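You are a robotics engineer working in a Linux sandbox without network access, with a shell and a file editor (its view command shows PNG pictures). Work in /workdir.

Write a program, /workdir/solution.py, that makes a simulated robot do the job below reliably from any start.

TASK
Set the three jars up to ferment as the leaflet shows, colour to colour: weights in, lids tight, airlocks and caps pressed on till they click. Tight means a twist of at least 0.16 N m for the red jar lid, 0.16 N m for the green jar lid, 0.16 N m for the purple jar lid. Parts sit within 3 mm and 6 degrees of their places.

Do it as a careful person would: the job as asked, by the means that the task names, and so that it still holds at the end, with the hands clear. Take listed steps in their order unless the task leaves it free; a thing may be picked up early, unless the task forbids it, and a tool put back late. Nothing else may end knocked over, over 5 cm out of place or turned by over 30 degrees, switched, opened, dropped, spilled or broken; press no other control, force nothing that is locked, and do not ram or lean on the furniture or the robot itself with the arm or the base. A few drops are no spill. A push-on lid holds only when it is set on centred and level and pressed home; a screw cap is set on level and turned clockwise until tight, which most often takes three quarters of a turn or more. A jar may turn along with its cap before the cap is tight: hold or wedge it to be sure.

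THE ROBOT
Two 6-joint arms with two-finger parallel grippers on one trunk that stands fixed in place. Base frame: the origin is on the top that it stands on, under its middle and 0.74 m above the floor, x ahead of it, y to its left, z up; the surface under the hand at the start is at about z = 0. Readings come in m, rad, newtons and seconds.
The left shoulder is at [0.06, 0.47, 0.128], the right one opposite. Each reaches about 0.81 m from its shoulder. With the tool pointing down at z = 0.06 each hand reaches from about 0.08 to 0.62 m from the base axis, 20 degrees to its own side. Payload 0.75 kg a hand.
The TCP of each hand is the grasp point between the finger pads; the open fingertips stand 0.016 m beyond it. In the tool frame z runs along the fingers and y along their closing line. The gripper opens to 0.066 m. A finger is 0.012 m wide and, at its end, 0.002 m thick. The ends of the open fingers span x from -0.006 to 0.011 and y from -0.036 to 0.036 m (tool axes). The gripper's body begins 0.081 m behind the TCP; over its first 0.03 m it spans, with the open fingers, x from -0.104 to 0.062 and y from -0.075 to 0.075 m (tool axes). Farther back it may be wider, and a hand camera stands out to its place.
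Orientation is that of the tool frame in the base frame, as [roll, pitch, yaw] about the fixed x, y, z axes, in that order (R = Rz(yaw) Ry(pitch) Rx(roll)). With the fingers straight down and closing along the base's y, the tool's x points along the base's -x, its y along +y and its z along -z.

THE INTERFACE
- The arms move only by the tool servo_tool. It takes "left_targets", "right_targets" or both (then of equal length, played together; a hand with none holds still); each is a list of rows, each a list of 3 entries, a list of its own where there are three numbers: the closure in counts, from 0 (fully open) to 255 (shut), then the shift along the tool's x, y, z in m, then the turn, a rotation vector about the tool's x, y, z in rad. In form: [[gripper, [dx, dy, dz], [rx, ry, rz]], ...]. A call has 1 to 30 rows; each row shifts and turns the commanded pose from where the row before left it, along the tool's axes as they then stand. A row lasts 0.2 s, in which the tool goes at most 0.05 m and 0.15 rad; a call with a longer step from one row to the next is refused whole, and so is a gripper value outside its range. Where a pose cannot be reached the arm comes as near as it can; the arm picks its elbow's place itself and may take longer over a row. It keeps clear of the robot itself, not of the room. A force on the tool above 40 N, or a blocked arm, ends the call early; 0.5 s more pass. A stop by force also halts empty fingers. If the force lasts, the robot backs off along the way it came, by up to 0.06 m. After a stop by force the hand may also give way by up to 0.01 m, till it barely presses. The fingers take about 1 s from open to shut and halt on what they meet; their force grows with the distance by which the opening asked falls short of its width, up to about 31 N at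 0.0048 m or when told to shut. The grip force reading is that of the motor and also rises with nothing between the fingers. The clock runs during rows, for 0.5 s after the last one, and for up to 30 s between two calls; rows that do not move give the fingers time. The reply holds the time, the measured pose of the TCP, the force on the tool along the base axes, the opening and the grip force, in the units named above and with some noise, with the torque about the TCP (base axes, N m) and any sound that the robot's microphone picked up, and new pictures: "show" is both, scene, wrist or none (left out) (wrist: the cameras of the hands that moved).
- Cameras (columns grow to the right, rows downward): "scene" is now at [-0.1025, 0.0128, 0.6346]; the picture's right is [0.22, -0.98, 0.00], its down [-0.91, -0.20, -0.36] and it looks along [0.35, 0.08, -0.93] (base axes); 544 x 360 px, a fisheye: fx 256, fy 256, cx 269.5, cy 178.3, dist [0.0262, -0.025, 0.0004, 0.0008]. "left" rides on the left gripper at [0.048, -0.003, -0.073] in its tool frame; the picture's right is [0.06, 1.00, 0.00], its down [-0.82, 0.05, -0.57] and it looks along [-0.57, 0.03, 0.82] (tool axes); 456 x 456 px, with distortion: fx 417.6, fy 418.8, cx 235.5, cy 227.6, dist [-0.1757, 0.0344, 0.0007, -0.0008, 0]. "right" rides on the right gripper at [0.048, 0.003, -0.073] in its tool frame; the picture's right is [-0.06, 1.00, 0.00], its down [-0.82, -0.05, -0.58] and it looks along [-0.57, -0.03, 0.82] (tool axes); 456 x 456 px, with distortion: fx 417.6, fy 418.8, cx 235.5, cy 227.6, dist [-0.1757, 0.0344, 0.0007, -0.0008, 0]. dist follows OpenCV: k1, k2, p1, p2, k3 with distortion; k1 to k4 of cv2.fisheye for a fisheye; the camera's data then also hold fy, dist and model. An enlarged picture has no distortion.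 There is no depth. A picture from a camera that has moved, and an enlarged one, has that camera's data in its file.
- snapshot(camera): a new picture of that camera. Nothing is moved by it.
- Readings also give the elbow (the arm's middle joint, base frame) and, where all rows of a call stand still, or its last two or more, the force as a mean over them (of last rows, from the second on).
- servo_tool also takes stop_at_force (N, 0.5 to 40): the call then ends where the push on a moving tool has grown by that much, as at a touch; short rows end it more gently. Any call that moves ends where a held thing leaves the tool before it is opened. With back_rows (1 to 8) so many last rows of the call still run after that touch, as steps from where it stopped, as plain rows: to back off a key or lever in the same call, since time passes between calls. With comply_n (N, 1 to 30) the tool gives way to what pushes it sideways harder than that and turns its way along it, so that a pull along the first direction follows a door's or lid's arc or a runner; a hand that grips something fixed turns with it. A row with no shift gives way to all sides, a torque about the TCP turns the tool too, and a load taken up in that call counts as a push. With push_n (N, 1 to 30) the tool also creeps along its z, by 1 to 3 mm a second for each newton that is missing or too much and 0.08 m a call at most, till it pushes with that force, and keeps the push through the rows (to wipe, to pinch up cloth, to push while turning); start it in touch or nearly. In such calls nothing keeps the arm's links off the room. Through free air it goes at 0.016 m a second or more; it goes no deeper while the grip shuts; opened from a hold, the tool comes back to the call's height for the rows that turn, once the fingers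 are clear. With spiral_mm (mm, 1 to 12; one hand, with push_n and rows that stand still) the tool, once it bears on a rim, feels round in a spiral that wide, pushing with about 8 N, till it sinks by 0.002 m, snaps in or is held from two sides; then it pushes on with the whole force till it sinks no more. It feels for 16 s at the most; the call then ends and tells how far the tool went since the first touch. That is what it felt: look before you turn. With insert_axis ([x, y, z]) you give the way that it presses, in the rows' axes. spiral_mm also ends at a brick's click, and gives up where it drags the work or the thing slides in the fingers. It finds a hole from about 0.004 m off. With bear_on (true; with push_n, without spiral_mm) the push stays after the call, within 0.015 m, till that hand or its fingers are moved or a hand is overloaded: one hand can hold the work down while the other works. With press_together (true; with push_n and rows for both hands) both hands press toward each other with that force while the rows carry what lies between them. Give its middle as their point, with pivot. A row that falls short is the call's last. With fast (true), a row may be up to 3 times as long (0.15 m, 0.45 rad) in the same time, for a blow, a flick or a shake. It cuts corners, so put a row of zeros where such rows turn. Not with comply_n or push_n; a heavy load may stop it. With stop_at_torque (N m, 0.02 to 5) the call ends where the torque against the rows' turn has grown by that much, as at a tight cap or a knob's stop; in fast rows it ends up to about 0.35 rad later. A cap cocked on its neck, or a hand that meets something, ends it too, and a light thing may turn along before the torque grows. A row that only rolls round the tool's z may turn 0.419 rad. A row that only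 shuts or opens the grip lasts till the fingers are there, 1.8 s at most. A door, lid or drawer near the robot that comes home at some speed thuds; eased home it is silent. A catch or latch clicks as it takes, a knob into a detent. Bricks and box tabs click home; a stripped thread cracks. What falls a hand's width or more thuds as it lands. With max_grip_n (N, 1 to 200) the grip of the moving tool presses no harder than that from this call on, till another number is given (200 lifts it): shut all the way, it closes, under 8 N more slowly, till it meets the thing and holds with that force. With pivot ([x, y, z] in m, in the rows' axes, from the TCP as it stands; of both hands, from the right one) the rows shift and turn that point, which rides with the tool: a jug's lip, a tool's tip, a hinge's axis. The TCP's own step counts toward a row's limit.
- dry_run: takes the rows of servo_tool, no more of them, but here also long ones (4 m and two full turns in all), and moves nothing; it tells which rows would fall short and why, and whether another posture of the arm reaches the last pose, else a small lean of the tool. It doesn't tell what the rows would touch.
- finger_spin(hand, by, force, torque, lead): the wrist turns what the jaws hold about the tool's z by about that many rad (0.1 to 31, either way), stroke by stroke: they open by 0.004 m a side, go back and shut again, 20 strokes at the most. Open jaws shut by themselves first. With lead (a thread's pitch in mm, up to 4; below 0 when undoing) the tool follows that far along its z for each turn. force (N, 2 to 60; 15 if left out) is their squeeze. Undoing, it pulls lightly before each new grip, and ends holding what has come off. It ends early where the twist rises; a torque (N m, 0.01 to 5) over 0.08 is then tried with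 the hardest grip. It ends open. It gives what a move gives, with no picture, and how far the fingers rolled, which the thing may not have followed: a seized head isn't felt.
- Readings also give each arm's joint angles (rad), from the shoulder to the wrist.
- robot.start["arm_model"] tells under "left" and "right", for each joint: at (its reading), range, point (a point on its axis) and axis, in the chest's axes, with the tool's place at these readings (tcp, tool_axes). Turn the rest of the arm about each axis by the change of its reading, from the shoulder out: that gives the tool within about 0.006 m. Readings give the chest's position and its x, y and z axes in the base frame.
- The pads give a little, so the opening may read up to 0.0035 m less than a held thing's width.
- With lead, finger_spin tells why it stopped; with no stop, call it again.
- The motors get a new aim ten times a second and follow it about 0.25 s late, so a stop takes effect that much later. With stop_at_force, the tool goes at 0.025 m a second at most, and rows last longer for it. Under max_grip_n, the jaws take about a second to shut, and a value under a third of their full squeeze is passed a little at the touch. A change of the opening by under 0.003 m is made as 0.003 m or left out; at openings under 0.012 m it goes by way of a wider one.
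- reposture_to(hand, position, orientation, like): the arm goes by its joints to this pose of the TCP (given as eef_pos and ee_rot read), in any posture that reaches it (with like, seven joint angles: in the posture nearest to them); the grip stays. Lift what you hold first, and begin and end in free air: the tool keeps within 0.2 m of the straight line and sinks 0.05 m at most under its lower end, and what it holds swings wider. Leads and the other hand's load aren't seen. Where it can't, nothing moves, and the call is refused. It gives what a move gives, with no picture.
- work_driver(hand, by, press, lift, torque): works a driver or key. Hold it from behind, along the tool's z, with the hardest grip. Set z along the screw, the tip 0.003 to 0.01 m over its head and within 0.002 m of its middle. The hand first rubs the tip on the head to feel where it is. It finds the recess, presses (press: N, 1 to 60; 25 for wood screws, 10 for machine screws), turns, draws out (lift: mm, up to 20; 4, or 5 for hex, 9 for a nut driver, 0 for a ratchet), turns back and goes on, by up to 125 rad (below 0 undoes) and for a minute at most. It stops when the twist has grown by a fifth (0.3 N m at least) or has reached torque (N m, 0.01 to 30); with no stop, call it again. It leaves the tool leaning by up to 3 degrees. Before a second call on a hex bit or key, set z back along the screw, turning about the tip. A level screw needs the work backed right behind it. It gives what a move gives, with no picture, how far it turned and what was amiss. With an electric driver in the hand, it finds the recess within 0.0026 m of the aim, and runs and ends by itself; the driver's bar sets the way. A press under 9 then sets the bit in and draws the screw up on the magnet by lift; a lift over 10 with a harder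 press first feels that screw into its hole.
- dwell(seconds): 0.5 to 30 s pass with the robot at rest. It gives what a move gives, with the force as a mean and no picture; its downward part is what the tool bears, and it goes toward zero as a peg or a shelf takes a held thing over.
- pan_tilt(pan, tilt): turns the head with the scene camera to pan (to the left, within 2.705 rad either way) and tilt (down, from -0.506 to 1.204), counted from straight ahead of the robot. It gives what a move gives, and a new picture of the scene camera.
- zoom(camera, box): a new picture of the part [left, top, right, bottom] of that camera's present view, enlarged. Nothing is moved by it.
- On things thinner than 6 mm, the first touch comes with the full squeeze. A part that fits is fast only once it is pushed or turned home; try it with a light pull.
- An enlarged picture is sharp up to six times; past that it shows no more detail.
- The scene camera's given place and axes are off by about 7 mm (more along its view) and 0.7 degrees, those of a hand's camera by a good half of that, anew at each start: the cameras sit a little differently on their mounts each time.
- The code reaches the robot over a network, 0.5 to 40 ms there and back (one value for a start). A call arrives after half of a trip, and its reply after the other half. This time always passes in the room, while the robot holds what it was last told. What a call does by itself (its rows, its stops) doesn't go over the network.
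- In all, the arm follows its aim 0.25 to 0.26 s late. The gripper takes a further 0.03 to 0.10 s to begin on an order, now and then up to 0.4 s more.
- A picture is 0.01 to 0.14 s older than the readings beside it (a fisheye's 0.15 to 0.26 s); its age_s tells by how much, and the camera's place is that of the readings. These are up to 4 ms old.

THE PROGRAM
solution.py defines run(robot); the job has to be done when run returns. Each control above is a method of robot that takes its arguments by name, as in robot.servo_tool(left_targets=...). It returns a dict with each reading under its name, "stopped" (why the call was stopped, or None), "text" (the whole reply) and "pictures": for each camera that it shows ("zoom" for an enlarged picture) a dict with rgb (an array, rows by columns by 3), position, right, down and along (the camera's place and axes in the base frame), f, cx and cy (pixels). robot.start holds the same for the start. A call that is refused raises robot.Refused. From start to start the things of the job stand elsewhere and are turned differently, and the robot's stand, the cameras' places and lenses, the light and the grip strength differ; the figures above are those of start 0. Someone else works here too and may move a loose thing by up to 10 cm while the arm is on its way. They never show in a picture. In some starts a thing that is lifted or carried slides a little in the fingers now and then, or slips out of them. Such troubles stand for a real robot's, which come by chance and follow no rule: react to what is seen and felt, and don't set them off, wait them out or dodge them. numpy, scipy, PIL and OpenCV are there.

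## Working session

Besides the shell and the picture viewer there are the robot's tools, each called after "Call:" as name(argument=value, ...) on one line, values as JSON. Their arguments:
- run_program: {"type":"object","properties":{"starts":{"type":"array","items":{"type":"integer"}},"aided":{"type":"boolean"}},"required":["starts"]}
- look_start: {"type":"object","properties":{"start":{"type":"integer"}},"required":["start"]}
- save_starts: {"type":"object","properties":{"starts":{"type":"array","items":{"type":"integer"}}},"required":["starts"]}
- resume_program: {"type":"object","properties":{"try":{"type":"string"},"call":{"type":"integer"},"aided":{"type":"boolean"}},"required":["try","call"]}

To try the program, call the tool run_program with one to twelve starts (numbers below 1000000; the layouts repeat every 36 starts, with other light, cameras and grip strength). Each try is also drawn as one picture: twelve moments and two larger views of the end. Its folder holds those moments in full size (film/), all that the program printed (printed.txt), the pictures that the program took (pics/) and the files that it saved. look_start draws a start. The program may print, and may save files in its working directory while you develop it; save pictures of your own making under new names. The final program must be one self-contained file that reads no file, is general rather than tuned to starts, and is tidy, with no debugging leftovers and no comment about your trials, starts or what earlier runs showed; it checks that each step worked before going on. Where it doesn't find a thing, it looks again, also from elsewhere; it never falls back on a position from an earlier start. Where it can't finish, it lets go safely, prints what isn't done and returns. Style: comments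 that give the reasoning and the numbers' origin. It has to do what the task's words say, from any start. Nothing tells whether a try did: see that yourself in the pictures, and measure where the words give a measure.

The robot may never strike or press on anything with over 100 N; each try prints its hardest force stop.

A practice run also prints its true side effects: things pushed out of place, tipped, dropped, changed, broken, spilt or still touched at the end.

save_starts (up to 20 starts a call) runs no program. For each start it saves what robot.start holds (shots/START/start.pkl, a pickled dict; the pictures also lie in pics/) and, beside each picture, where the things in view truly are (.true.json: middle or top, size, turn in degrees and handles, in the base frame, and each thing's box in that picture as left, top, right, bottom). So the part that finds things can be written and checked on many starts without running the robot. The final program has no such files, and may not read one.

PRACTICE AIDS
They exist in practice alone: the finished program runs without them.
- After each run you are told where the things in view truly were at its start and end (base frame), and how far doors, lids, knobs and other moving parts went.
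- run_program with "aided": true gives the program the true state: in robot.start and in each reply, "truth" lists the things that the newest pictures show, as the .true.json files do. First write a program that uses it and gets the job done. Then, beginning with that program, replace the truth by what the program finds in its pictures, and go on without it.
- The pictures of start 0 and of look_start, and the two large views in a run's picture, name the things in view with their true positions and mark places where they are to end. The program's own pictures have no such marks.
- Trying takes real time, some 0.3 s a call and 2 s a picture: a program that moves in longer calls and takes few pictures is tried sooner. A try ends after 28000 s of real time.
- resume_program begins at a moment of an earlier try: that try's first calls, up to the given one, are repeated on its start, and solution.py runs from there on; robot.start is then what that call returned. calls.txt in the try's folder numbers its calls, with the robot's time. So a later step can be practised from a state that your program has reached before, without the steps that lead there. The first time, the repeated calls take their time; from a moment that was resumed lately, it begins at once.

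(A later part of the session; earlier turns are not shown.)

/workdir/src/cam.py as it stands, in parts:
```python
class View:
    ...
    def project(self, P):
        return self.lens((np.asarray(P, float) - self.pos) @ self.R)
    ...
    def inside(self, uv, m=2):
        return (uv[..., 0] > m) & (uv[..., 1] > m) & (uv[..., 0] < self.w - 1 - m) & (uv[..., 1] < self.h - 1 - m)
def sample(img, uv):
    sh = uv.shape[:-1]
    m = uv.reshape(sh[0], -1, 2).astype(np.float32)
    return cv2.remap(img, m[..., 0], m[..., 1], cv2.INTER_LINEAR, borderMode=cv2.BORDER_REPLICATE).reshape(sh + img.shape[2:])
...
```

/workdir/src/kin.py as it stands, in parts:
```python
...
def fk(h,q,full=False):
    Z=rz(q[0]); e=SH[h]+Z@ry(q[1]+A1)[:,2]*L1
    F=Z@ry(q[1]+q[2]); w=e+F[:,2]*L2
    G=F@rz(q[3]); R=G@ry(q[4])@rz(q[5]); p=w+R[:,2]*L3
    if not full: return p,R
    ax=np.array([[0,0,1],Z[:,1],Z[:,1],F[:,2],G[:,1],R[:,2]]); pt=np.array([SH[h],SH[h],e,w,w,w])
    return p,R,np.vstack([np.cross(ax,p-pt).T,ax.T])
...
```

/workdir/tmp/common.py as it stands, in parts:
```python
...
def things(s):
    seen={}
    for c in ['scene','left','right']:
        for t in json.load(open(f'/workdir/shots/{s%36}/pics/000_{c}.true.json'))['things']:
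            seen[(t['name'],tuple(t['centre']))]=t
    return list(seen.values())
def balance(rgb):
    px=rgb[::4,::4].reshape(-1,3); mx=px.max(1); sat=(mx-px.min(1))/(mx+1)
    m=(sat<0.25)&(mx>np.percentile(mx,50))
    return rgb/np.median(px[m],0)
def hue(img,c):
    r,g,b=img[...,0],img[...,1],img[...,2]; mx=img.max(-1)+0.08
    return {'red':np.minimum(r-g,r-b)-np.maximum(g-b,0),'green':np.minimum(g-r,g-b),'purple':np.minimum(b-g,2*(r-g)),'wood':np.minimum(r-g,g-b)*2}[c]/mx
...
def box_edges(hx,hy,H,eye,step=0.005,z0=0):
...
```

View /workdir/start0/pics/000_scene.png

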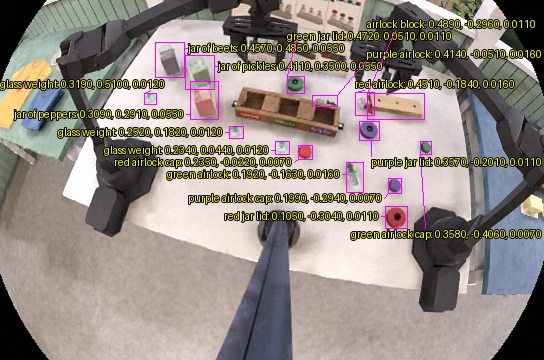

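```bash
cd /workdir; ls runs/007_start28/pics runs/006_start28/pics runs/005_start28/pics runs/004_start6/pics| grep -v json | tr '\n' ' '; cat tmp/an3.py tmp/an5.py tmp/an6.py; cat tmp/grid.py
```

```text
runs/004_start6/pics: 000_left.png 000_right.png 000_scene.png 001_scene.png 002_zoom.png 003_zoom.png 004_zoom.png 005_zoom.png 006_zoom.png 007_zoom.png 008_zoom.png  runs/005_start28/pics: 000_left.png 000_right.png 000_scene.png 001_scene.png 002_zoom.png 003_zoom.png 004_zoom.png 005_zoom.png 006_zoom.png 007_zoom.png  runs/006_start28/pics: 000_left.png 000_right.png 000_scene.png 001_scene.png 002_zoom.png 003_zoom.png 004_zoom.png 005_scene.png  runs/007_start28/pics: 000_left.png 000_right.png 000_scene.png 001_scene.png 002_zoom.png 003_zoom.png 004_zoom.png 005_zoom.png 006_zoom.png 007_zoom.png 008_zoom.png 009_zoom.png 010_zoom.png 011_zoom.png 012_zoom.png 013_zoom.png 014_zoom.png 015_zoom.png 016_zoom.png 017_zoom.png exec(open('/workdir/tmp/common.py').read())
g,HE=pickle.load(open('tmp/handeye.pkl','rb')); g=g/1000
DIM=np.array([0.0437,0.15,0.038])
def fmask(v,w):
    m=np.zeros((v.h,v.w),np.uint8)
    for s in (1,-1):
        A,C,B,D=np.array([g[6],0,.016]),np.array([g[8],g[9],-.02]),np.array([g[2],0,.016]),np.array([g[10],g[11],-.035])
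        t=np.linspace(0,1,12)[:,None]
        P=np.vstack([(A+(C-A)*t*1.25)[::-1],B+(D-B)*t*1.25]); uv=v.project((P+[0,w/2,0])*[1,s,1])
        uv=np.vstack([uv,[uv[-1,0],900],[228+s*600,900],[228+s*600,uv[0,1]]])
        cv2.fillPoly(m,[np.round(uv).astype(np.int32)],1)
    return cv2.dilate(m,np.ones((7,7))).astype(np.float32)
def satch(B): return np.clip(np.max([hue(B,c) for c in ('wood','red','green','purple')],0),0,0.3)
def rackpts(v,c,Rk): return box_edges(*DIM,Rk.T@(v.pos-c))
def fit_scene(V):
    CH=[satch(balance(v.rgb)) for v in V]; best=-1
    for y in np.arange(-0.1,0.15,0.004):
      for x0 in np.arange(0.33,0.38,0.005):
        c=np.array([x0,y,0]); sc=0
        for v,ch in zip(V[:3],CH):
            P,T,N,S=rackpts(v,c,np.eye(3)); ui,uo=v.project(P[S]-N[S]*.003+c),v.project(P[S]+N[S]*.003+c); sc+=((sample(ch,ui[None])-sample(ch,uo[None]))*v.inside(uo)).sum()
        if sc>best: best,x=sc,np.array([x0,y,0])
    for rng in (8,6,3,2,2):
        D=[];c=np.r_[x[:2],0];Rk=rz(x[2])
        for v,ch in zip(V,CH):
            P,T,N,S=rackpts(v,c,Rk); m,n,w=edge_search(v,P[S]@Rk.T+c,T[S]@Rk.T,N[S]@Rk.T,rng,ch if rng>2 else None); ok=w>0.05
            if ok.any(): D.append((v,P[S][ok],m[ok],n[ok]))
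        res=lambda x:np.concatenate([((v.project(P@rz(x[2]).T+np.r_[x[:2],0])-m)*n).sum(1) for v,P,m,n in D])
        x=least_squares(res,x,loss='cauchy',f_scale=max(rng/4,.5),x_scale=0.001).x
    print('rack',x,np.median(np.abs(res(x)))); return x
OUT=[]
for s in (0,5):
    log=pickle.load(open(f'runs/010_start{s}/log.pkl','rb'))
    V,x=scene_cal(log,s)
    k=fit_scene(V)
    c=np.r_[k[:2],0];Rk=rz(k[2]); ims=[]; ALL=[]
    for e in log:
        if e['tag']!='view': continue
        h=e['h']; v=View(e['r']['pictures'][h]); B=balance(v.rgb); ch=satch(B)
        p,R=pose(e['r'],h); he=HE[2*s+(h=='right')]; cp=R.T@(v.pos-p)+he[:3]/1000; cR=rexp(np.radians(he[3:]))@R.T@v.R
        v.pos,v.R=cp,cR; dark=fmask(v,0.066)
        def setp(x): Rt=rexp(x[3:])@R; v.pos,v.R=p+x[:3]+Rt@cp,Rt@cR
        setp(np.zeros(6)); P,T,N,S=rackpts(v,c,Rk); Pi=(P[S]-N[S]*0.003)@Rk.T+c; Po=(P[S]+N[S]*0.003)@Rk.T+c
        cb=cv2.GaussianBlur(ch,(0,0),2); best=-1e9
        for w in np.radians(np.stack(np.meshgrid(*[np.arange(-5,5.1,1)]*3),-1).reshape(-1,3)):
            setp(np.r_[0,0,0,w]); ui,uo=v.project(Pi)[None],v.project(Po)[None]
            sc=((sample(cb,ui)-sample(cb,uo))*v.inside(uo)*(1-sample(dark,uo))).sum()
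            if sc>best: best,x=sc,np.r_[0,0,0,w]
        for rng in (10,8,5,3,2,2):
            setp(x); P,T,N,S=rackpts(v,c,Rk)
            P,T,N=P[S],T[S],N[S]
            m,n,w=edge_search(v,P@Rk.T+c,T@Rk.T,N@Rk.T,rng,ch if rng>3 else None); ok=(w>(0.08 if rng>3 else 8))&(sample(dark,m[:,None])[:,0]<.1)
            Pw=P[ok]@Rk.T+c;m,n=m[ok],n[ok]
            def res(x): setp(x); return np.r_[((v.project(Pw)-m)*n).sum(1),x[:3]/0.01,x[3:]/0.1]
            o=least_squares(res,x,loss='cauchy',f_scale=max(rng/4,.5),x_scale=0.001); x=o.x
        r=res(x); q=joints(e['r'],h); Z=rz(q[0]).T
        OUT.append(dict(s=s,h=h,q=q,p=p,R=R,cp=cp,cR=cR,P=P[ok],c=c,Rk=Rk,m=m,n=n,x=x,v=v,cmd=(e['cp'],e['cR']),F=e['r'][h+'_contact_force']))
        with np.printoptions(formatter={'float':lambda x:'%6.1f'%x}):
            if s==5: print(h[0],np.degrees(q).round().astype(int),'dp',Z@x[:3]*1000,'dR arm',Z@np.degrees(x[3:]),len(m),'%.2f'%np.median(np.abs(r)))
pickle.dump(OUT,open('tmp/views.pkl','wb'))
exec(open('/workdir/tmp/common.py').read())
from scipy.sparse import lil_matrix
cams=[]
def toolview(r,h):
    v=View(r['pictures'][h]); p,R=pose(r,h); v.pos,v.R=R.T@(v.pos-p),R.T@v.R; v.p0,v.R0=v.pos.copy(),v.R.copy(); v.wd=r[h+'_width']; v.lum=np.log(balance(v.rgb).max(-1)+0.25); return v
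for s in range(36):
    d=pickle.load(open(f'shots/{s}/start.pkl','rb'))
    for h in SH:
        L=[toolview(d,h)]
        if s in (0,5):
            log=pickle.load(open(f'runs/010_start{s}/log.pkl','rb')); L+=[toolview(e['r'],h) for e in log if e['tag']=='finger' and e['h']==h and e['r'][h+'_width']>0.01]
        cams.append(L)
N0=np.array([np.r_[c[0].p0*1000,np.degrees(rlog(cams[i%2][0].R0.T@c[0].R0)),c[0].f,c[0].c] for i,c in enumerate(cams)]); print(N0[::2].mean(0),N0[::2].std(0),N0[1::2].mean(0))
# g: xa ya | xb yb | za zb | xo yo | xc yc | xd yd   (mm)
g0=np.array([8,0,-2,0,16,16,8,1,15,18,-20.6,5.1]); PW=np.array([1e5,1,.01,1,1e5,1e5,.01,1e5,.01,.01,.01,.01])
def lines(g):
    g=g/1000
    return [(np.array([g[0],g[1],g[4]]),np.array([g[2],g[3],g[5]])),(np.array([g[6],g[7],g[4]]),np.array([g[8],g[9],-0.02])),(np.array([g[2],g[3],g[5]]),np.array([g[10],g[11],-0.035]))]
tt=[np.linspace(.2,.8,6),np.linspace(.06,1,14),np.linspace(.05,1,16)]
def pts(g,w):
    P,T,N=[],[],[]
    for s in (1,-1):
        for (a,b),t,n in zip(lines(g),tt,([0,-1,0],[.5,.5,1],[0,-1,0])):
            m=np.array([1,s,1]); P.append((a+(b-a)*t[:,None]+[0,w/2,0])*m); T.append(np.tile(unit(b-a)*m,(len(t),1))); N.append(np.tile(n*m,(len(t),1)))
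    return map(np.concatenate,(P,T,N))
def setp(c,x):
    for v in c: v.pos,v.R=v.p0+x[:3]/1000,rexp(np.radians(x[3:]))@v.R0
X=np.zeros((len(cams),6)); g=g0.copy()
for it,rng in enumerate((25,14,8,5,3,2,2)):
    D=[]
    for c,x in zip(cams,X):
        setp(c,x); d=[]
        for v in c:
            P,T,N=pts(g,v.wd); m,n,w=edge_search(v,P,T,N,rng,-v.lum); d.append((v,m,n,w>0.15))
        D.append(d)
    def rc(i,g,x):
        setp(cams[i],x); return np.concatenate([((v.project(next(pts(g,v.wd)))-m)*n).sum(1)[ok] for v,m,n,ok in D[i]]+[x/[2.5,2.5,2.5,.25,.25,.25]*0.5])
    for _ in range(4):
        H=np.zeros((12,12));b=np.zeros(12);keep=[]
        for i in range(len(cams)):
            r=rc(i,g,X[i]); Jg=np.stack([rc(i,g+e*1e-3,X[i])-r for e in np.eye(12)],1)/1e-3; Jx=np.stack([rc(i,g,X[i]+e*1e-3)-r for e in np.eye(6)],1)/1e-3
            w=1/(1+(r/max(rng/3,.5))**2); w[-6:]=1; A=np.linalg.inv(Jx.T*w@Jx); C=Jg.T*w@Jx; bx=Jx.T*w@r
            H+=Jg.T*w@Jg-C@A@C.T; b+=Jg.T*w@r-C@A@bx; keep.append((A,C,bx))
        dg=-np.linalg.solve(H+np.diag(PW),b+PW*(g-g0)); g+=dg
        for i,(A,C,bx) in enumerate(keep): X[i]-=A@(bx+C.T@dg)
    print(rng,g.round(2),np.median(np.abs(np.concatenate([rc(i,g,X[i])[:-6] for i in range(len(cams))]))))
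print(X.mean(0),X.std(0)); print(X[[0,1,10,11]]); print('sd',np.sqrt(np.diag(np.linalg.inv(H+np.diag(PW))))*.3)
ims=[]
for i in (0,11,20,31):
    setp(cams[i],X[i])
    for v in cams[i][:2]: ims.append(show(v,[(v.project(next(pts(g,v.wd))),(0,255,0))],None,1))
cv2.imwrite('tmp/g.png',np.vstack([np.hstack(ims[:3]),np.hstack(ims[3:6])]))
pickle.dump((g,X),open('tmp/handeye.pkl','wb'))
exec(open('/workdir/tmp/common.py').read())
OUT=pickle.load(open('tmp/views.pkl','rb'))
def grav(h,q):
    # torques of unit masses (arbitrary scale) : gripper mass 0.1 m past the wrist, forearm, upper arm
    p,R,J=fk(h,q,True); Z=rz(q[0]); e=SH[h]+Z@ry(q[1]+A1)[:,2]*L1; w=p-R[:,2]*L3
    ax=J[3:].T; pt=np.array([SH[h],SH[h],e,w,w,w]); t=np.zeros(6)
    for m,c,last in ((0.8,(SH[h]+e)/2+(e-SH[h])*.2,2),(0.7,(e+w)/2,3),(0.9,w+R[:,2]*0.085,6)):
        t[:last]+=(ax*np.cross(c-pt,[0,0,-9.81*m])).sum(1)[:last]
    return t
def model(o,z,kind):
    h=o['h']; q=o['qq']; dq=z[:6].copy()
    if 'g' in kind: dq+=z[6:12]*o['tau']
    if 'b' in kind: dq+=z[18:24]*np.sign(o['lag'])
    if 's' in kind: dq+=z[24:30]*(q-o['qm'])
    if 'k' in kind: dq+=z[30:36]*np.tanh(o['tau']/0.1)
    p,R=fk(h,q+dq)
    if 't' in kind: p=p+z[12:15]*0.3
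    if 'm' in kind: p=p+R@z[15:18]*0.3
    return p,R
for s in (0,5):
  for h in SH:
    O=[o for o in OUT if o['s']==s and o['h']==h]
    for o in O:
        o['qq']=ik(h,o['p'],o['R']); o['tau']=grav(h,o['qq']); o['lag']=ik(h,*o['cmd'])-o['qq']; o['Pw']=o['P']@o['Rk'].T+o['c']
    for o in O: o['qm']=np.mean([a['qq'] for a in O],0)
    for kind in ('o','ot','om','og','ogt','ogtm','ogtmb','ogtmk','ogtms'):
        def res(z,split=False):
            r=[]
            for o in O:
                p,R=model(o,z,kind); v=o['v']; v.pos,v.R=p+R@o['cp'],R@o['cR']; r.append(((v.project(o['Pw'])-o['m'])*o['n']).sum(1))
            return r if split else np.concatenate(r+[z/0.03])
        z=np.zeros(36)
        for fs in (5,1): z=least_squares(res,z,loss='cauchy',f_scale=fs,x_scale=0.001,max_nfev=15).x
        r=res(z,True); med=np.array([np.median(np.abs(a)) for a in r])
        with np.printoptions(formatter={'float':lambda x:'%5.1f'%x}):
            print(s,h,kind.ljust(6),'%.2f %.2f'%(np.median(med),np.percentile(med,85)),'off',np.degrees(z[:6]),*(['g',np.degrees(z[7:11])] if 'g' in kind else []),*(['t',z[12:15]*300] if 't' in kind else []),*(['m',z[15:18]*300] if 'm' in kind else []),*(['b',np.degrees(z[18:24])] if 'b' in kind else []),*(['s',np.degrees(z[24:30])] if 's' in kind else []),*(['k',np.degrees(z[30:36])] if 'k' in kind else []))
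import sys,cv2,numpy as np
# usage: grid.py out cols cellw files...
out=sys.argv[1];cols=int(sys.argv[2]);w=int(sys.argv[3]);fs=sys.argv[4:]
ims=[]
for f in fs:
    im=cv2.imread(f);h=int(im.shape[0]*w/im.shape[1]);im=cv2.resize(im,(w,h),interpolation=cv2.INTER_CUBIC if w>im.shape[1] else cv2.INTER_AREA)
    cv2.putText(im,f.split('/')[-1][:-4],(3,14),0,0.45,(0,255,255),1);ims.append(im)
H=max(i.shape[0] for i in ims)
ims=[np.vstack([i,np.zeros((H-i.shape[0],w,3),np.uint8)]) for i in ims]
while len(ims)%cols: ims.append(np.zeros((H,w,3),np.uint8))
cv2.imwrite(out,np.vstack([np.hstack(ims[r:r+cols]) for r in range(0,len(ims),cols)]))
```

```bash
cd /workdir; python tmp/grid.py tmp/g.png 5 380 $(ls runs/007_start28/pics/*zoom*.png | head -20)
```

```text
(no output)
```

View /workdir/tmp/g.png

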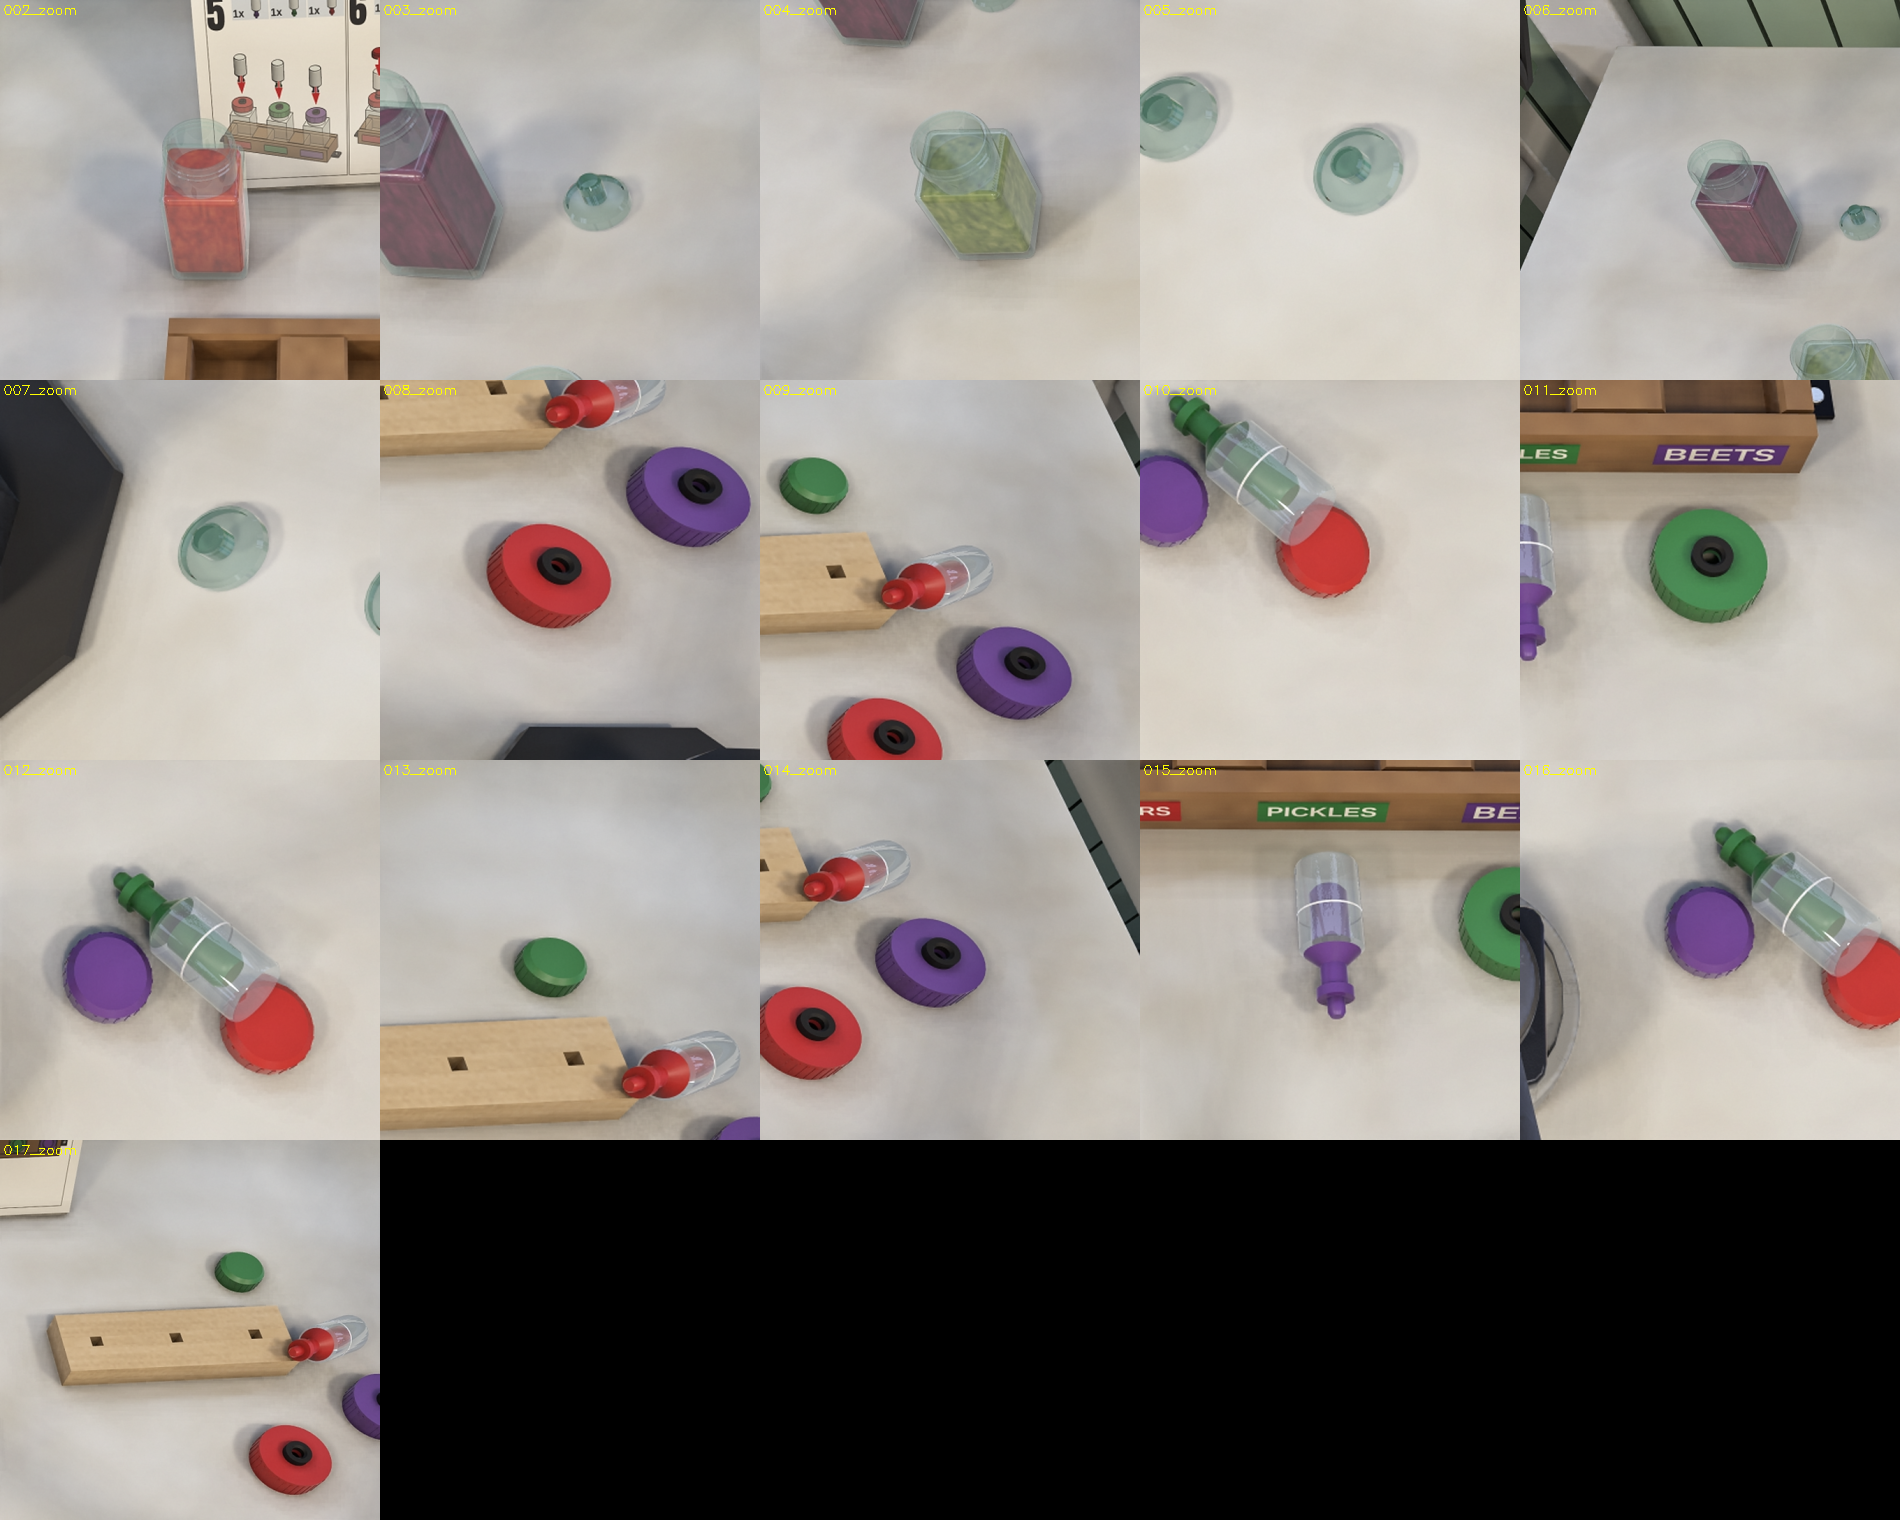

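```bash
cd /workdir; ls -la runs/004_start6/pics/*.png runs/005_start28/pics/*.png; python tmp/grid.py tmp/g2.png 3 600 runs/004_start6/pics/00[2-7]_zoom.png
```

```text
-rw-r--r-- 1 agent agent 297242 Jan  1  1970 runs/004_start6/pics/000_left.png
-rw-r--r-- 1 agent agent 248962 Jan  1  1970 runs/004_start6/pics/000_right.png
-rw-r--r-- 1 agent agent 278803 Jan  1  1970 runs/004_start6/pics/000_scene.png
-rw-r--r-- 1 agent agent 288866 Jan  1  1970 runs/004_start6/pics/001_scene.png
-rw-r--r-- 1 agent agent 374011 Jan  1  1970 runs/004_start6/pics/002_zoom.png
-rw-r--r-- 1 agent agent 386314 Jan  1  1970 runs/004_start6/pics/003_zoom.png
-rw-r--r-- 1 agent agent 335890 Jan  1  1970 runs/004_start6/pics/004_zoom.png
-rw-r--r-- 1 agent agent 355080 Jan  1  1970 runs/004_start6/pics/005_zoom.png
-rw-r--r-- 1 agent agent 317892 Jan  1  1970 runs/004_start6/pics/006_zoom.png
-rw-r--r-- 1 agent agent 351236 Jan  1  1970 runs/004_start6/pics/007_zoom.png
-rw-r--r-- 1 agent agent 238010 Jan  1  1970 runs/004_start6/pics/008_zoom.png
-rw-r--r-- 1 agent agent 315444 Jan  1  1970 runs/005_start28/pics/000_left.png
-rw-r--r-- 1 agent agent 263332 Jan  1  1970 runs/005_start28/pics/000_right.png
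-rw-r--r-- 1 agent agent 282654 Jan  1  1970 runs/005_start28/pics/000_scene.png
-rw-r--r-- 1 agent agent 297014 Jan  1  1970 runs/005_start28/pics/001_scene.png
-rw-r--r-- 1 agent agent 358326 Jan  1  1970 runs/005_start28/pics/002_zoom.png
-rw-r--r-- 1 agent agent 290009 Jan  1  1970 runs/005_start28/pics/003_zoom.png
-rw-r--r-- 1 agent agent 320850 Jan  1  1970 runs/005_start28/pics/004_zoom.png
-rw-r--r-- 1 agent agent 283948 Jan  1  1970 runs/005_start28/pics/005_zoom.png
-rw-r--r-- 1 agent agent 356160 Jan  1  1970 runs/005_start28/pics/006_zoom.png
-rw-r--r-- 1 agent agent 339061 Jan  1  1970 runs/005_start28/pics/007_zoom.png
```

View /workdir/tmp/g2.png

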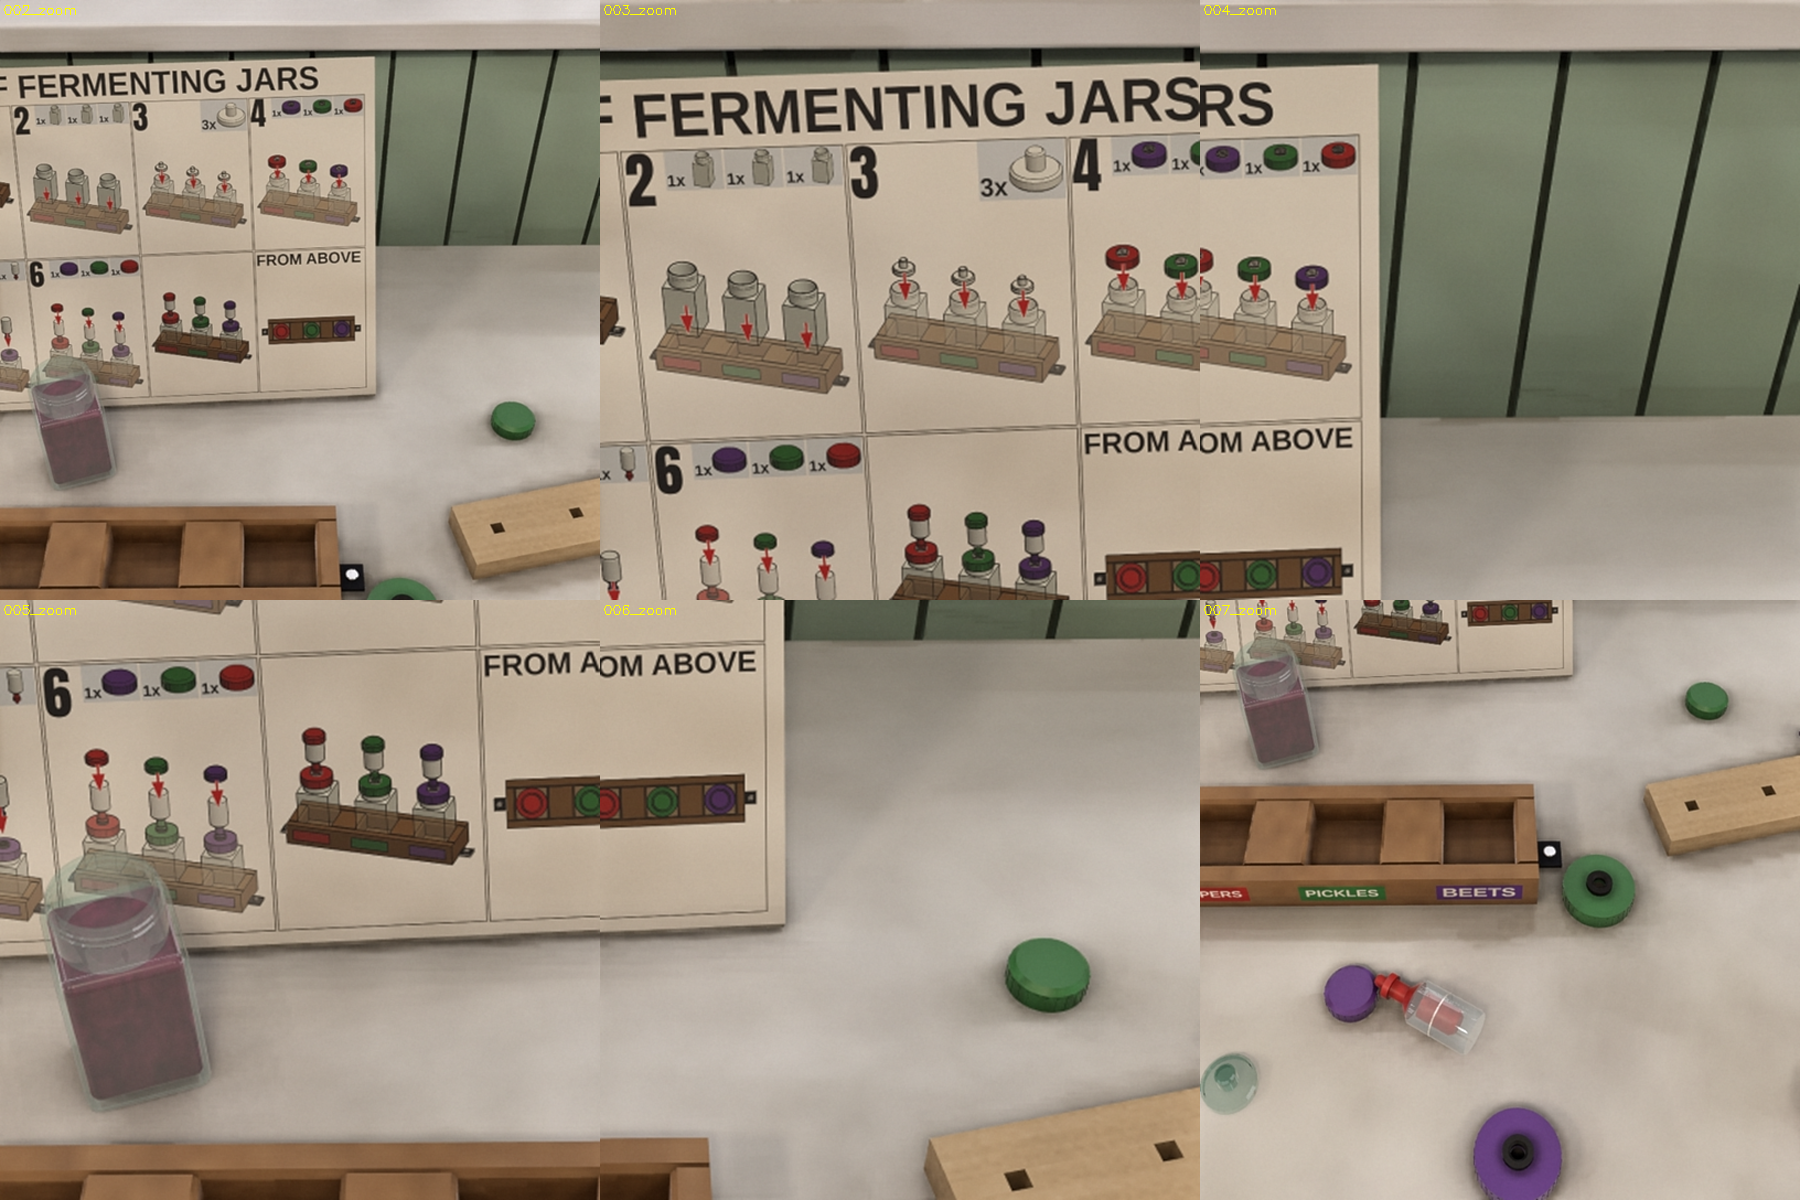

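```bash
cd /workdir; cat > tmp/an7.py <<'E'
exec(open('/workdir/tmp/common.py').read())
L=pickle.load(open('runs/011_start5/log.pkl','rb'))
X=[];Y=[]
for q0,Q,q1,r in L:
    J=fk('left',q1,True)[2]; W=np.r_[r['left_contact_force'],r['left_wrist_torque']]
    X.append(Q[-1]-q1);Y.append(J.T@W)
X=np.array(X);Y=np.array(Y)
for j in range(6):
    A=np.c_[X[:,j],np.ones(len(X))]; c=np.linalg.lstsq(A,Y[:,j],rcond=None)[0]; print(j,c,'res',np.std(A@c-Y[:,j]),'tau range',np.percentile(Y[:,j],[3,25,50,75,97]),'lag',np.percentile(X[:,j],[3,25,50,75,97])*1000)
print(L[0][3]['text'])
E
python tmp/an7.py
cat > tmp/an8.py <<'E'
exec(open('/workdir/tmp/common.py').read())
def satch(B): return np.clip(np.max([hue(B,c) for c in ('wood','red','green','purple')],0),0,0.3)
DIM=np.array([0.0437,0.15,0.038])
for s in range(36):
    d=pickle.load(open(f'shots/{s}/start.pkl','rb')); v=View(d['pictures']['scene']); ch=satch(balance(v.rgb)); best=-1
    for y in np.arange(-0.12,0.15,0.004):
      for x0 in np.arange(0.29,0.41,0.005):
        c=np.array([x0,y,0]); P,T,N,S=box_edges(*DIM,v.pos-c); ui,uo=v.project(P[S]-N[S]*.005+c),v.project(P[S]+N[S]*.005+c); sc=((sample(ch,ui[None])-sample(ch,uo[None]))*v.inside(uo)).mean()
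        if sc>best: best,x=sc,(x0,y)
    th={t['name']:t for t in things(s)}
    lf=[t for n,t in th.items() if 'leaf' in n]; b=th.get('airlock block')
    print(s,np.round(x,3),'%.2f'%best,[(t['centre'][:2],t['yaw']) for t in lf],b and (b['centre'][:2],b['yaw']))
E
python tmp/an8.py
```

```text
0 [-39.3576   0.0063] res 0.2557823764269249 tau range [-0.4516 -0.2247 -0.0817  0.1024  0.4981] lag [-3.9328 -1.1182  0.8867  3.2969  5.0801]
1 [16.2735  1.9302] res 1.5856052597576942 tau range [-1.0501 -0.3559  1.6265  2.8682  3.4852] lag [-46.4292 -41.4324 -39.1222 -36.6791  -5.2598]
2 [-397.5961   -2.8047] res 2.0619210258308263 tau range [-5.4249 -4.4474  0.1103  2.4892  5.6334] lag [-16.1855 -11.9312  -8.1752  -0.1263   8.9031]
3 [-27.3495  -0.0307] res 0.13503022230592193 tau range [-0.2459 -0.1297 -0.0222  0.0831  0.2467] lag [-5.2867 -1.6168 -0.3883  0.7356  4.326 ]
4 [139.7381  -0.8412] res 2.1560225439486547 tau range [-3.9535 -3.3123 -0.9324  0.2554  3.6481] lag [-8.5119 -4.0634 -2.4125  1.8766  6.4126]
5 [-4.9138  0.0048] res 0.026240662641254138 tau range [-0.0518 -0.0228 -0.0076  0.022   0.0596] lag [-6.0526 -1.0819  0.436   4.7839  7.177 ]
clock: 8.2
left_eef_pos: [0.3314, 0.0986, 0.1798]
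left_ee_rot: [3.128, -0.01, -3.14]
left_contact_force: [-1.0, 1.0, -8.8]
left_wrist_torque: [-0.27, -0.25, -0.03]
left_width: 0.066
left_finger_force: 0.1
left_joint angles: [0.939, 0.368, 0.0, 1.223, 0.0, 1.567, 0.939]
left_elbow: [0.1571, 0.3381, 0.386]
right_eef_pos: [0.3336, -0.4694, 0.2731]
right_ee_rot: [3.142, -0.024, 3.142]
right_contact_force: [8.7, 0.1, 2.0]
right_wrist_torque: [0.0, -0.23, -0.06]
right_width: 0.066
right_finger_force: 0.1
right_joint angles: [0.002, -0.258, 0.0, 1.696, 0.0, 1.728, 0.002]
right_elbow: [0.0411, -0.4699, 0.4329]
left joints allow a turn about the tool's z of: [3.84, -2.094]
chest position: [0.0001, -0.0001, 0.1279]
chest axes: [[1.0, 0.0, 0.0], [0.0, 1.0, 0.0], [0.0, 0.0, 1.0]]
head pan, tilt: [0.131, 1.004]
0 [0.35 0.06] 0.21 [] ([0.489, -0.296], -80.0)
1 [0.365 0.1  ] 0.22 [] ([0.42, -0.225], -90.0)
2 [ 0.35  -0.108] 0.24 [] ([0.42, -0.425], -90.0)
3 [0.35  0.048] 0.21 [] ([0.431, -0.231], -86.0)
4 [0.35  0.004] 0.22 [] ([0.42, -0.325], -90.0)
5 [0.37  0.008] 0.20 [] ([0.42, -0.325], -90.0)
6 [0.345 0.104] 0.23 [] ([0.397, -0.247], -78.0)
7 [0.355 0.112] 0.22 [] ([0.42, -0.225], -90.0)
8 [0.29  0.096] 0.12 [] ([0.37, -0.225], -90.0)
9 [0.36 0.  ] 0.23 [] ([0.42, -0.325], -90.0)
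10 [0.35  0.096] 0.22 [] ([0.433, -0.211], -56.0)
11 [0.36  0.008] 0.23 [] ([0.461, -0.278], -107.0)
12 [0.29 0.  ] 0.22 [] ([0.378, -0.312], -95.0)
13 [0.345 0.1  ] 0.23 [] ([0.42, -0.225], -90.0)
14 [0.35 0.  ] 0.25 [([0.632, 0.106], -82.0)] None
15 [0.295 0.06 ] 0.24 [] ([0.37, -0.275], -90.0)
16 [0.3   0.064] 0.20 [] ([0.37, -0.275], -90.0)
17 [0.305 0.064] 0.22 [] ([0.361, -0.251], -96.0)
18 [0.335 0.052] 0.22 [([0.578, 0.123], -85.0)] None
19 [ 0.35  -0.008] 0.22 [] ([0.42, -0.325], -90.0)
20 [ 0.35  -0.012] 0.23 [] ([0.434, -0.341], -92.0)
21 [0.345 0.056] 0.20 [] ([0.42, -0.275], -90.0)
22 [0.335 0.004] 0.24 [] ([0.416, -0.344], -92.0)
23 [ 0.345 -0.1  ] 0.20 [([0.616, -0.132], -79.0)] None
24 [0.34  0.096] 0.21 [([0.649, 0.013], -87.0)] ([0.42, -0.225], -90.0)
25 [ 0.315 -0.04 ] 0.22 [([0.616, 0.013], -89.0)] None
26 [0.36  0.092] 0.20 [] ([0.485, -0.235], -122.0)
27 [0.34 0.1 ] 0.23 [] ([0.42, -0.225], -90.0)
28 [ 0.305 -0.052] 0.23 [] ([0.36, -0.391], -86.0)
29 [0.345 0.   ] 0.23 [] ([0.423, -0.308], -89.0)
30 [0.35  0.096] 0.23 [] ([0.42, -0.225], -90.0)
31 [0.36  0.108] 0.21 [] ([0.421, -0.265], -74.0)
32 [0.34  0.092] 0.22 [] ([0.42, -0.225], -90.0)
33 [0.345 0.104] 0.25 [] ([0.383, -0.253], -93.0)
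34 [0.355 0.088] 0.23 [] ([0.392, -0.182], -98.0)
35 [0.36 0.06] 0.22 [] ([0.42, -0.275], -90.0)
```

```bash
cd /workdir; python - <<'E'
exec(open('/workdir/tmp/common.py').read())
for s in (0,28):
    for t in things(s):
        if 'airlock' in t['name'] and 'cap' not in t['name'] or 'peppers' in t['name']: print(s,t)
print([t for t in things(14) if 'leaf' in t['name']])
log=pickle.load(open('runs/010_start0/log.pkl','rb'))
print([ (e['tag'],e['r']['pictures'].keys()) for e in log[:4]])
p=log[2]['r']['pictures']; print({k:{a:b for a,b in v.items() if a!='rgb'} for k,v in p.items()})
print(log[1]['r']['pictures']['scene'].keys(), log[1]['r'].get('truth'))
E
sed -i "s/for kind in (.*/for kind in ('ogtm',):/" tmp/an6.py; python tmp/an6.py
```

```text
0 {'name': 'jar of peppers', 'centre': [0.309, 0.291, 0.055], 'size': [0.056, 0.056, 0.11], 'yaw': 26.0, 'tilt': 0, 'foot_top_z': [0.0, 0.11]}
0 {'name': 'red airlock', 'centre': [0.451, -0.184, 0.016], 'size': [0.032, 0.032, 0.081], 'yaw': -143.0, 'tilt': 90, 'foot_top_z': [0.0, 0.032], 'box': [156, 153, 240, 239]}
0 {'name': 'green airlock', 'centre': [0.192, -0.163, 0.016], 'size': [0.032, 0.032, 0.081], 'yaw': 24.0, 'tilt': 90, 'foot_top_z': [0.0, 0.032]}
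0 {'name': 'purple airlock', 'centre': [0.414, -0.051, 0.016], 'size': [0.032, 0.032, 0.081], 'yaw': -90.0, 'tilt': 90, 'foot_top_z': [0.0, 0.032], 'box': [313, 137, 427, 172]}
0 {'name': 'airlock block', 'centre': [0.489, -0.296, 0.011], 'size': [0.194, 0.058, 0.022], 'yaw': -80.0, 'tilt': 0, 'foot_top_z': [0.0, 0.022], 'box': [84, 177, 188, 260]}
28 {'name': 'jar of peppers', 'centre': [0.432, 0.078, 0.055], 'size': [0.056, 0.056, 0.11], 'yaw': 90.0, 'tilt': 0, 'foot_top_z': [0.0, 0.11]}
28 {'name': 'red airlock', 'centre': [0.353, -0.51, 0.025], 'size': [0.032, 0.032, 0.081], 'yaw': -117.0, 'tilt': 104, 'foot_top_z': [-0.005, 0.054], 'box': [82, -6, 194, 80]}
28 {'name': 'green airlock', 'centre': [0.053, -0.145, 0.019], 'size': [0.032, 0.032, 0.081], 'yaw': 14.0, 'tilt': 71, 'foot_top_z': [-0.012, 0.049]}
28 {'name': 'purple airlock', 'centre': [0.186, -0.053, 0.016], 'size': [0.032, 0.032, 0.081], 'yaw': -178.0, 'tilt': 90, 'foot_top_z': [0.0, 0.032]}
28 {'name': 'airlock block', 'centre': [0.36, -0.391, 0.011], 'size': [0.194, 0.058, 0.022], 'yaw': -86.0, 'tilt': 0, 'foot_top_z': [0.0, 0.022], 'box': [172, -22, 456, 93]}
[{'name': 'leaflet', 'centre': [0.632, 0.106, 0.133], 'size': [0.42, 0.193, 0.265], 'yaw': -82.0, 'tilt': 0, 'foot_top_z': [0.0, 0.265], 'box': [350, 257, 485, 475]}]
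[('start', dict_keys(['scene', 'right', 'left'])), ('', dict_keys([])), ('', dict_keys([])), ('', dict_keys([]))]
{}
0 left ogtm   0.35 0.52 off [  0.7   0.6  -1.4  -1.3  -1.5   1.7] g [ -0.0   0.2  -0.3  -0.3] t [ -9.8   2.2   0.1] m [ -0.1  -1.0  -0.1]
0 right ogtm   0.34 0.47 off [  0.8  -1.2   0.2  -2.3   0.7  -1.4] g [  0.1   0.0   0.5   0.2] t [  2.0   2.0  -3.1] m [ -1.1   0.9   1.2]
5 left ogtm   0.26 0.36 off [ -0.1  -0.6   0.3   0.1  -2.2  -1.5] g [ -0.0  -0.1  -0.1  -0.2] t [ -7.9   2.2  -4.8] m [  0.2  -1.1  -0.8]
5 right ogtm   0.22 0.34 off [ -0.1   0.2  -0.3   0.0   0.9  -1.1] g [ -0.0  -0.0  -0.2  -0.0] t [  0.5   1.1  -2.1] m [ -1.2  -0.4  -0.7]Traceback (most recent call last):
  File "<stdin>", line 9, in <module>
KeyError: 'scene'
```

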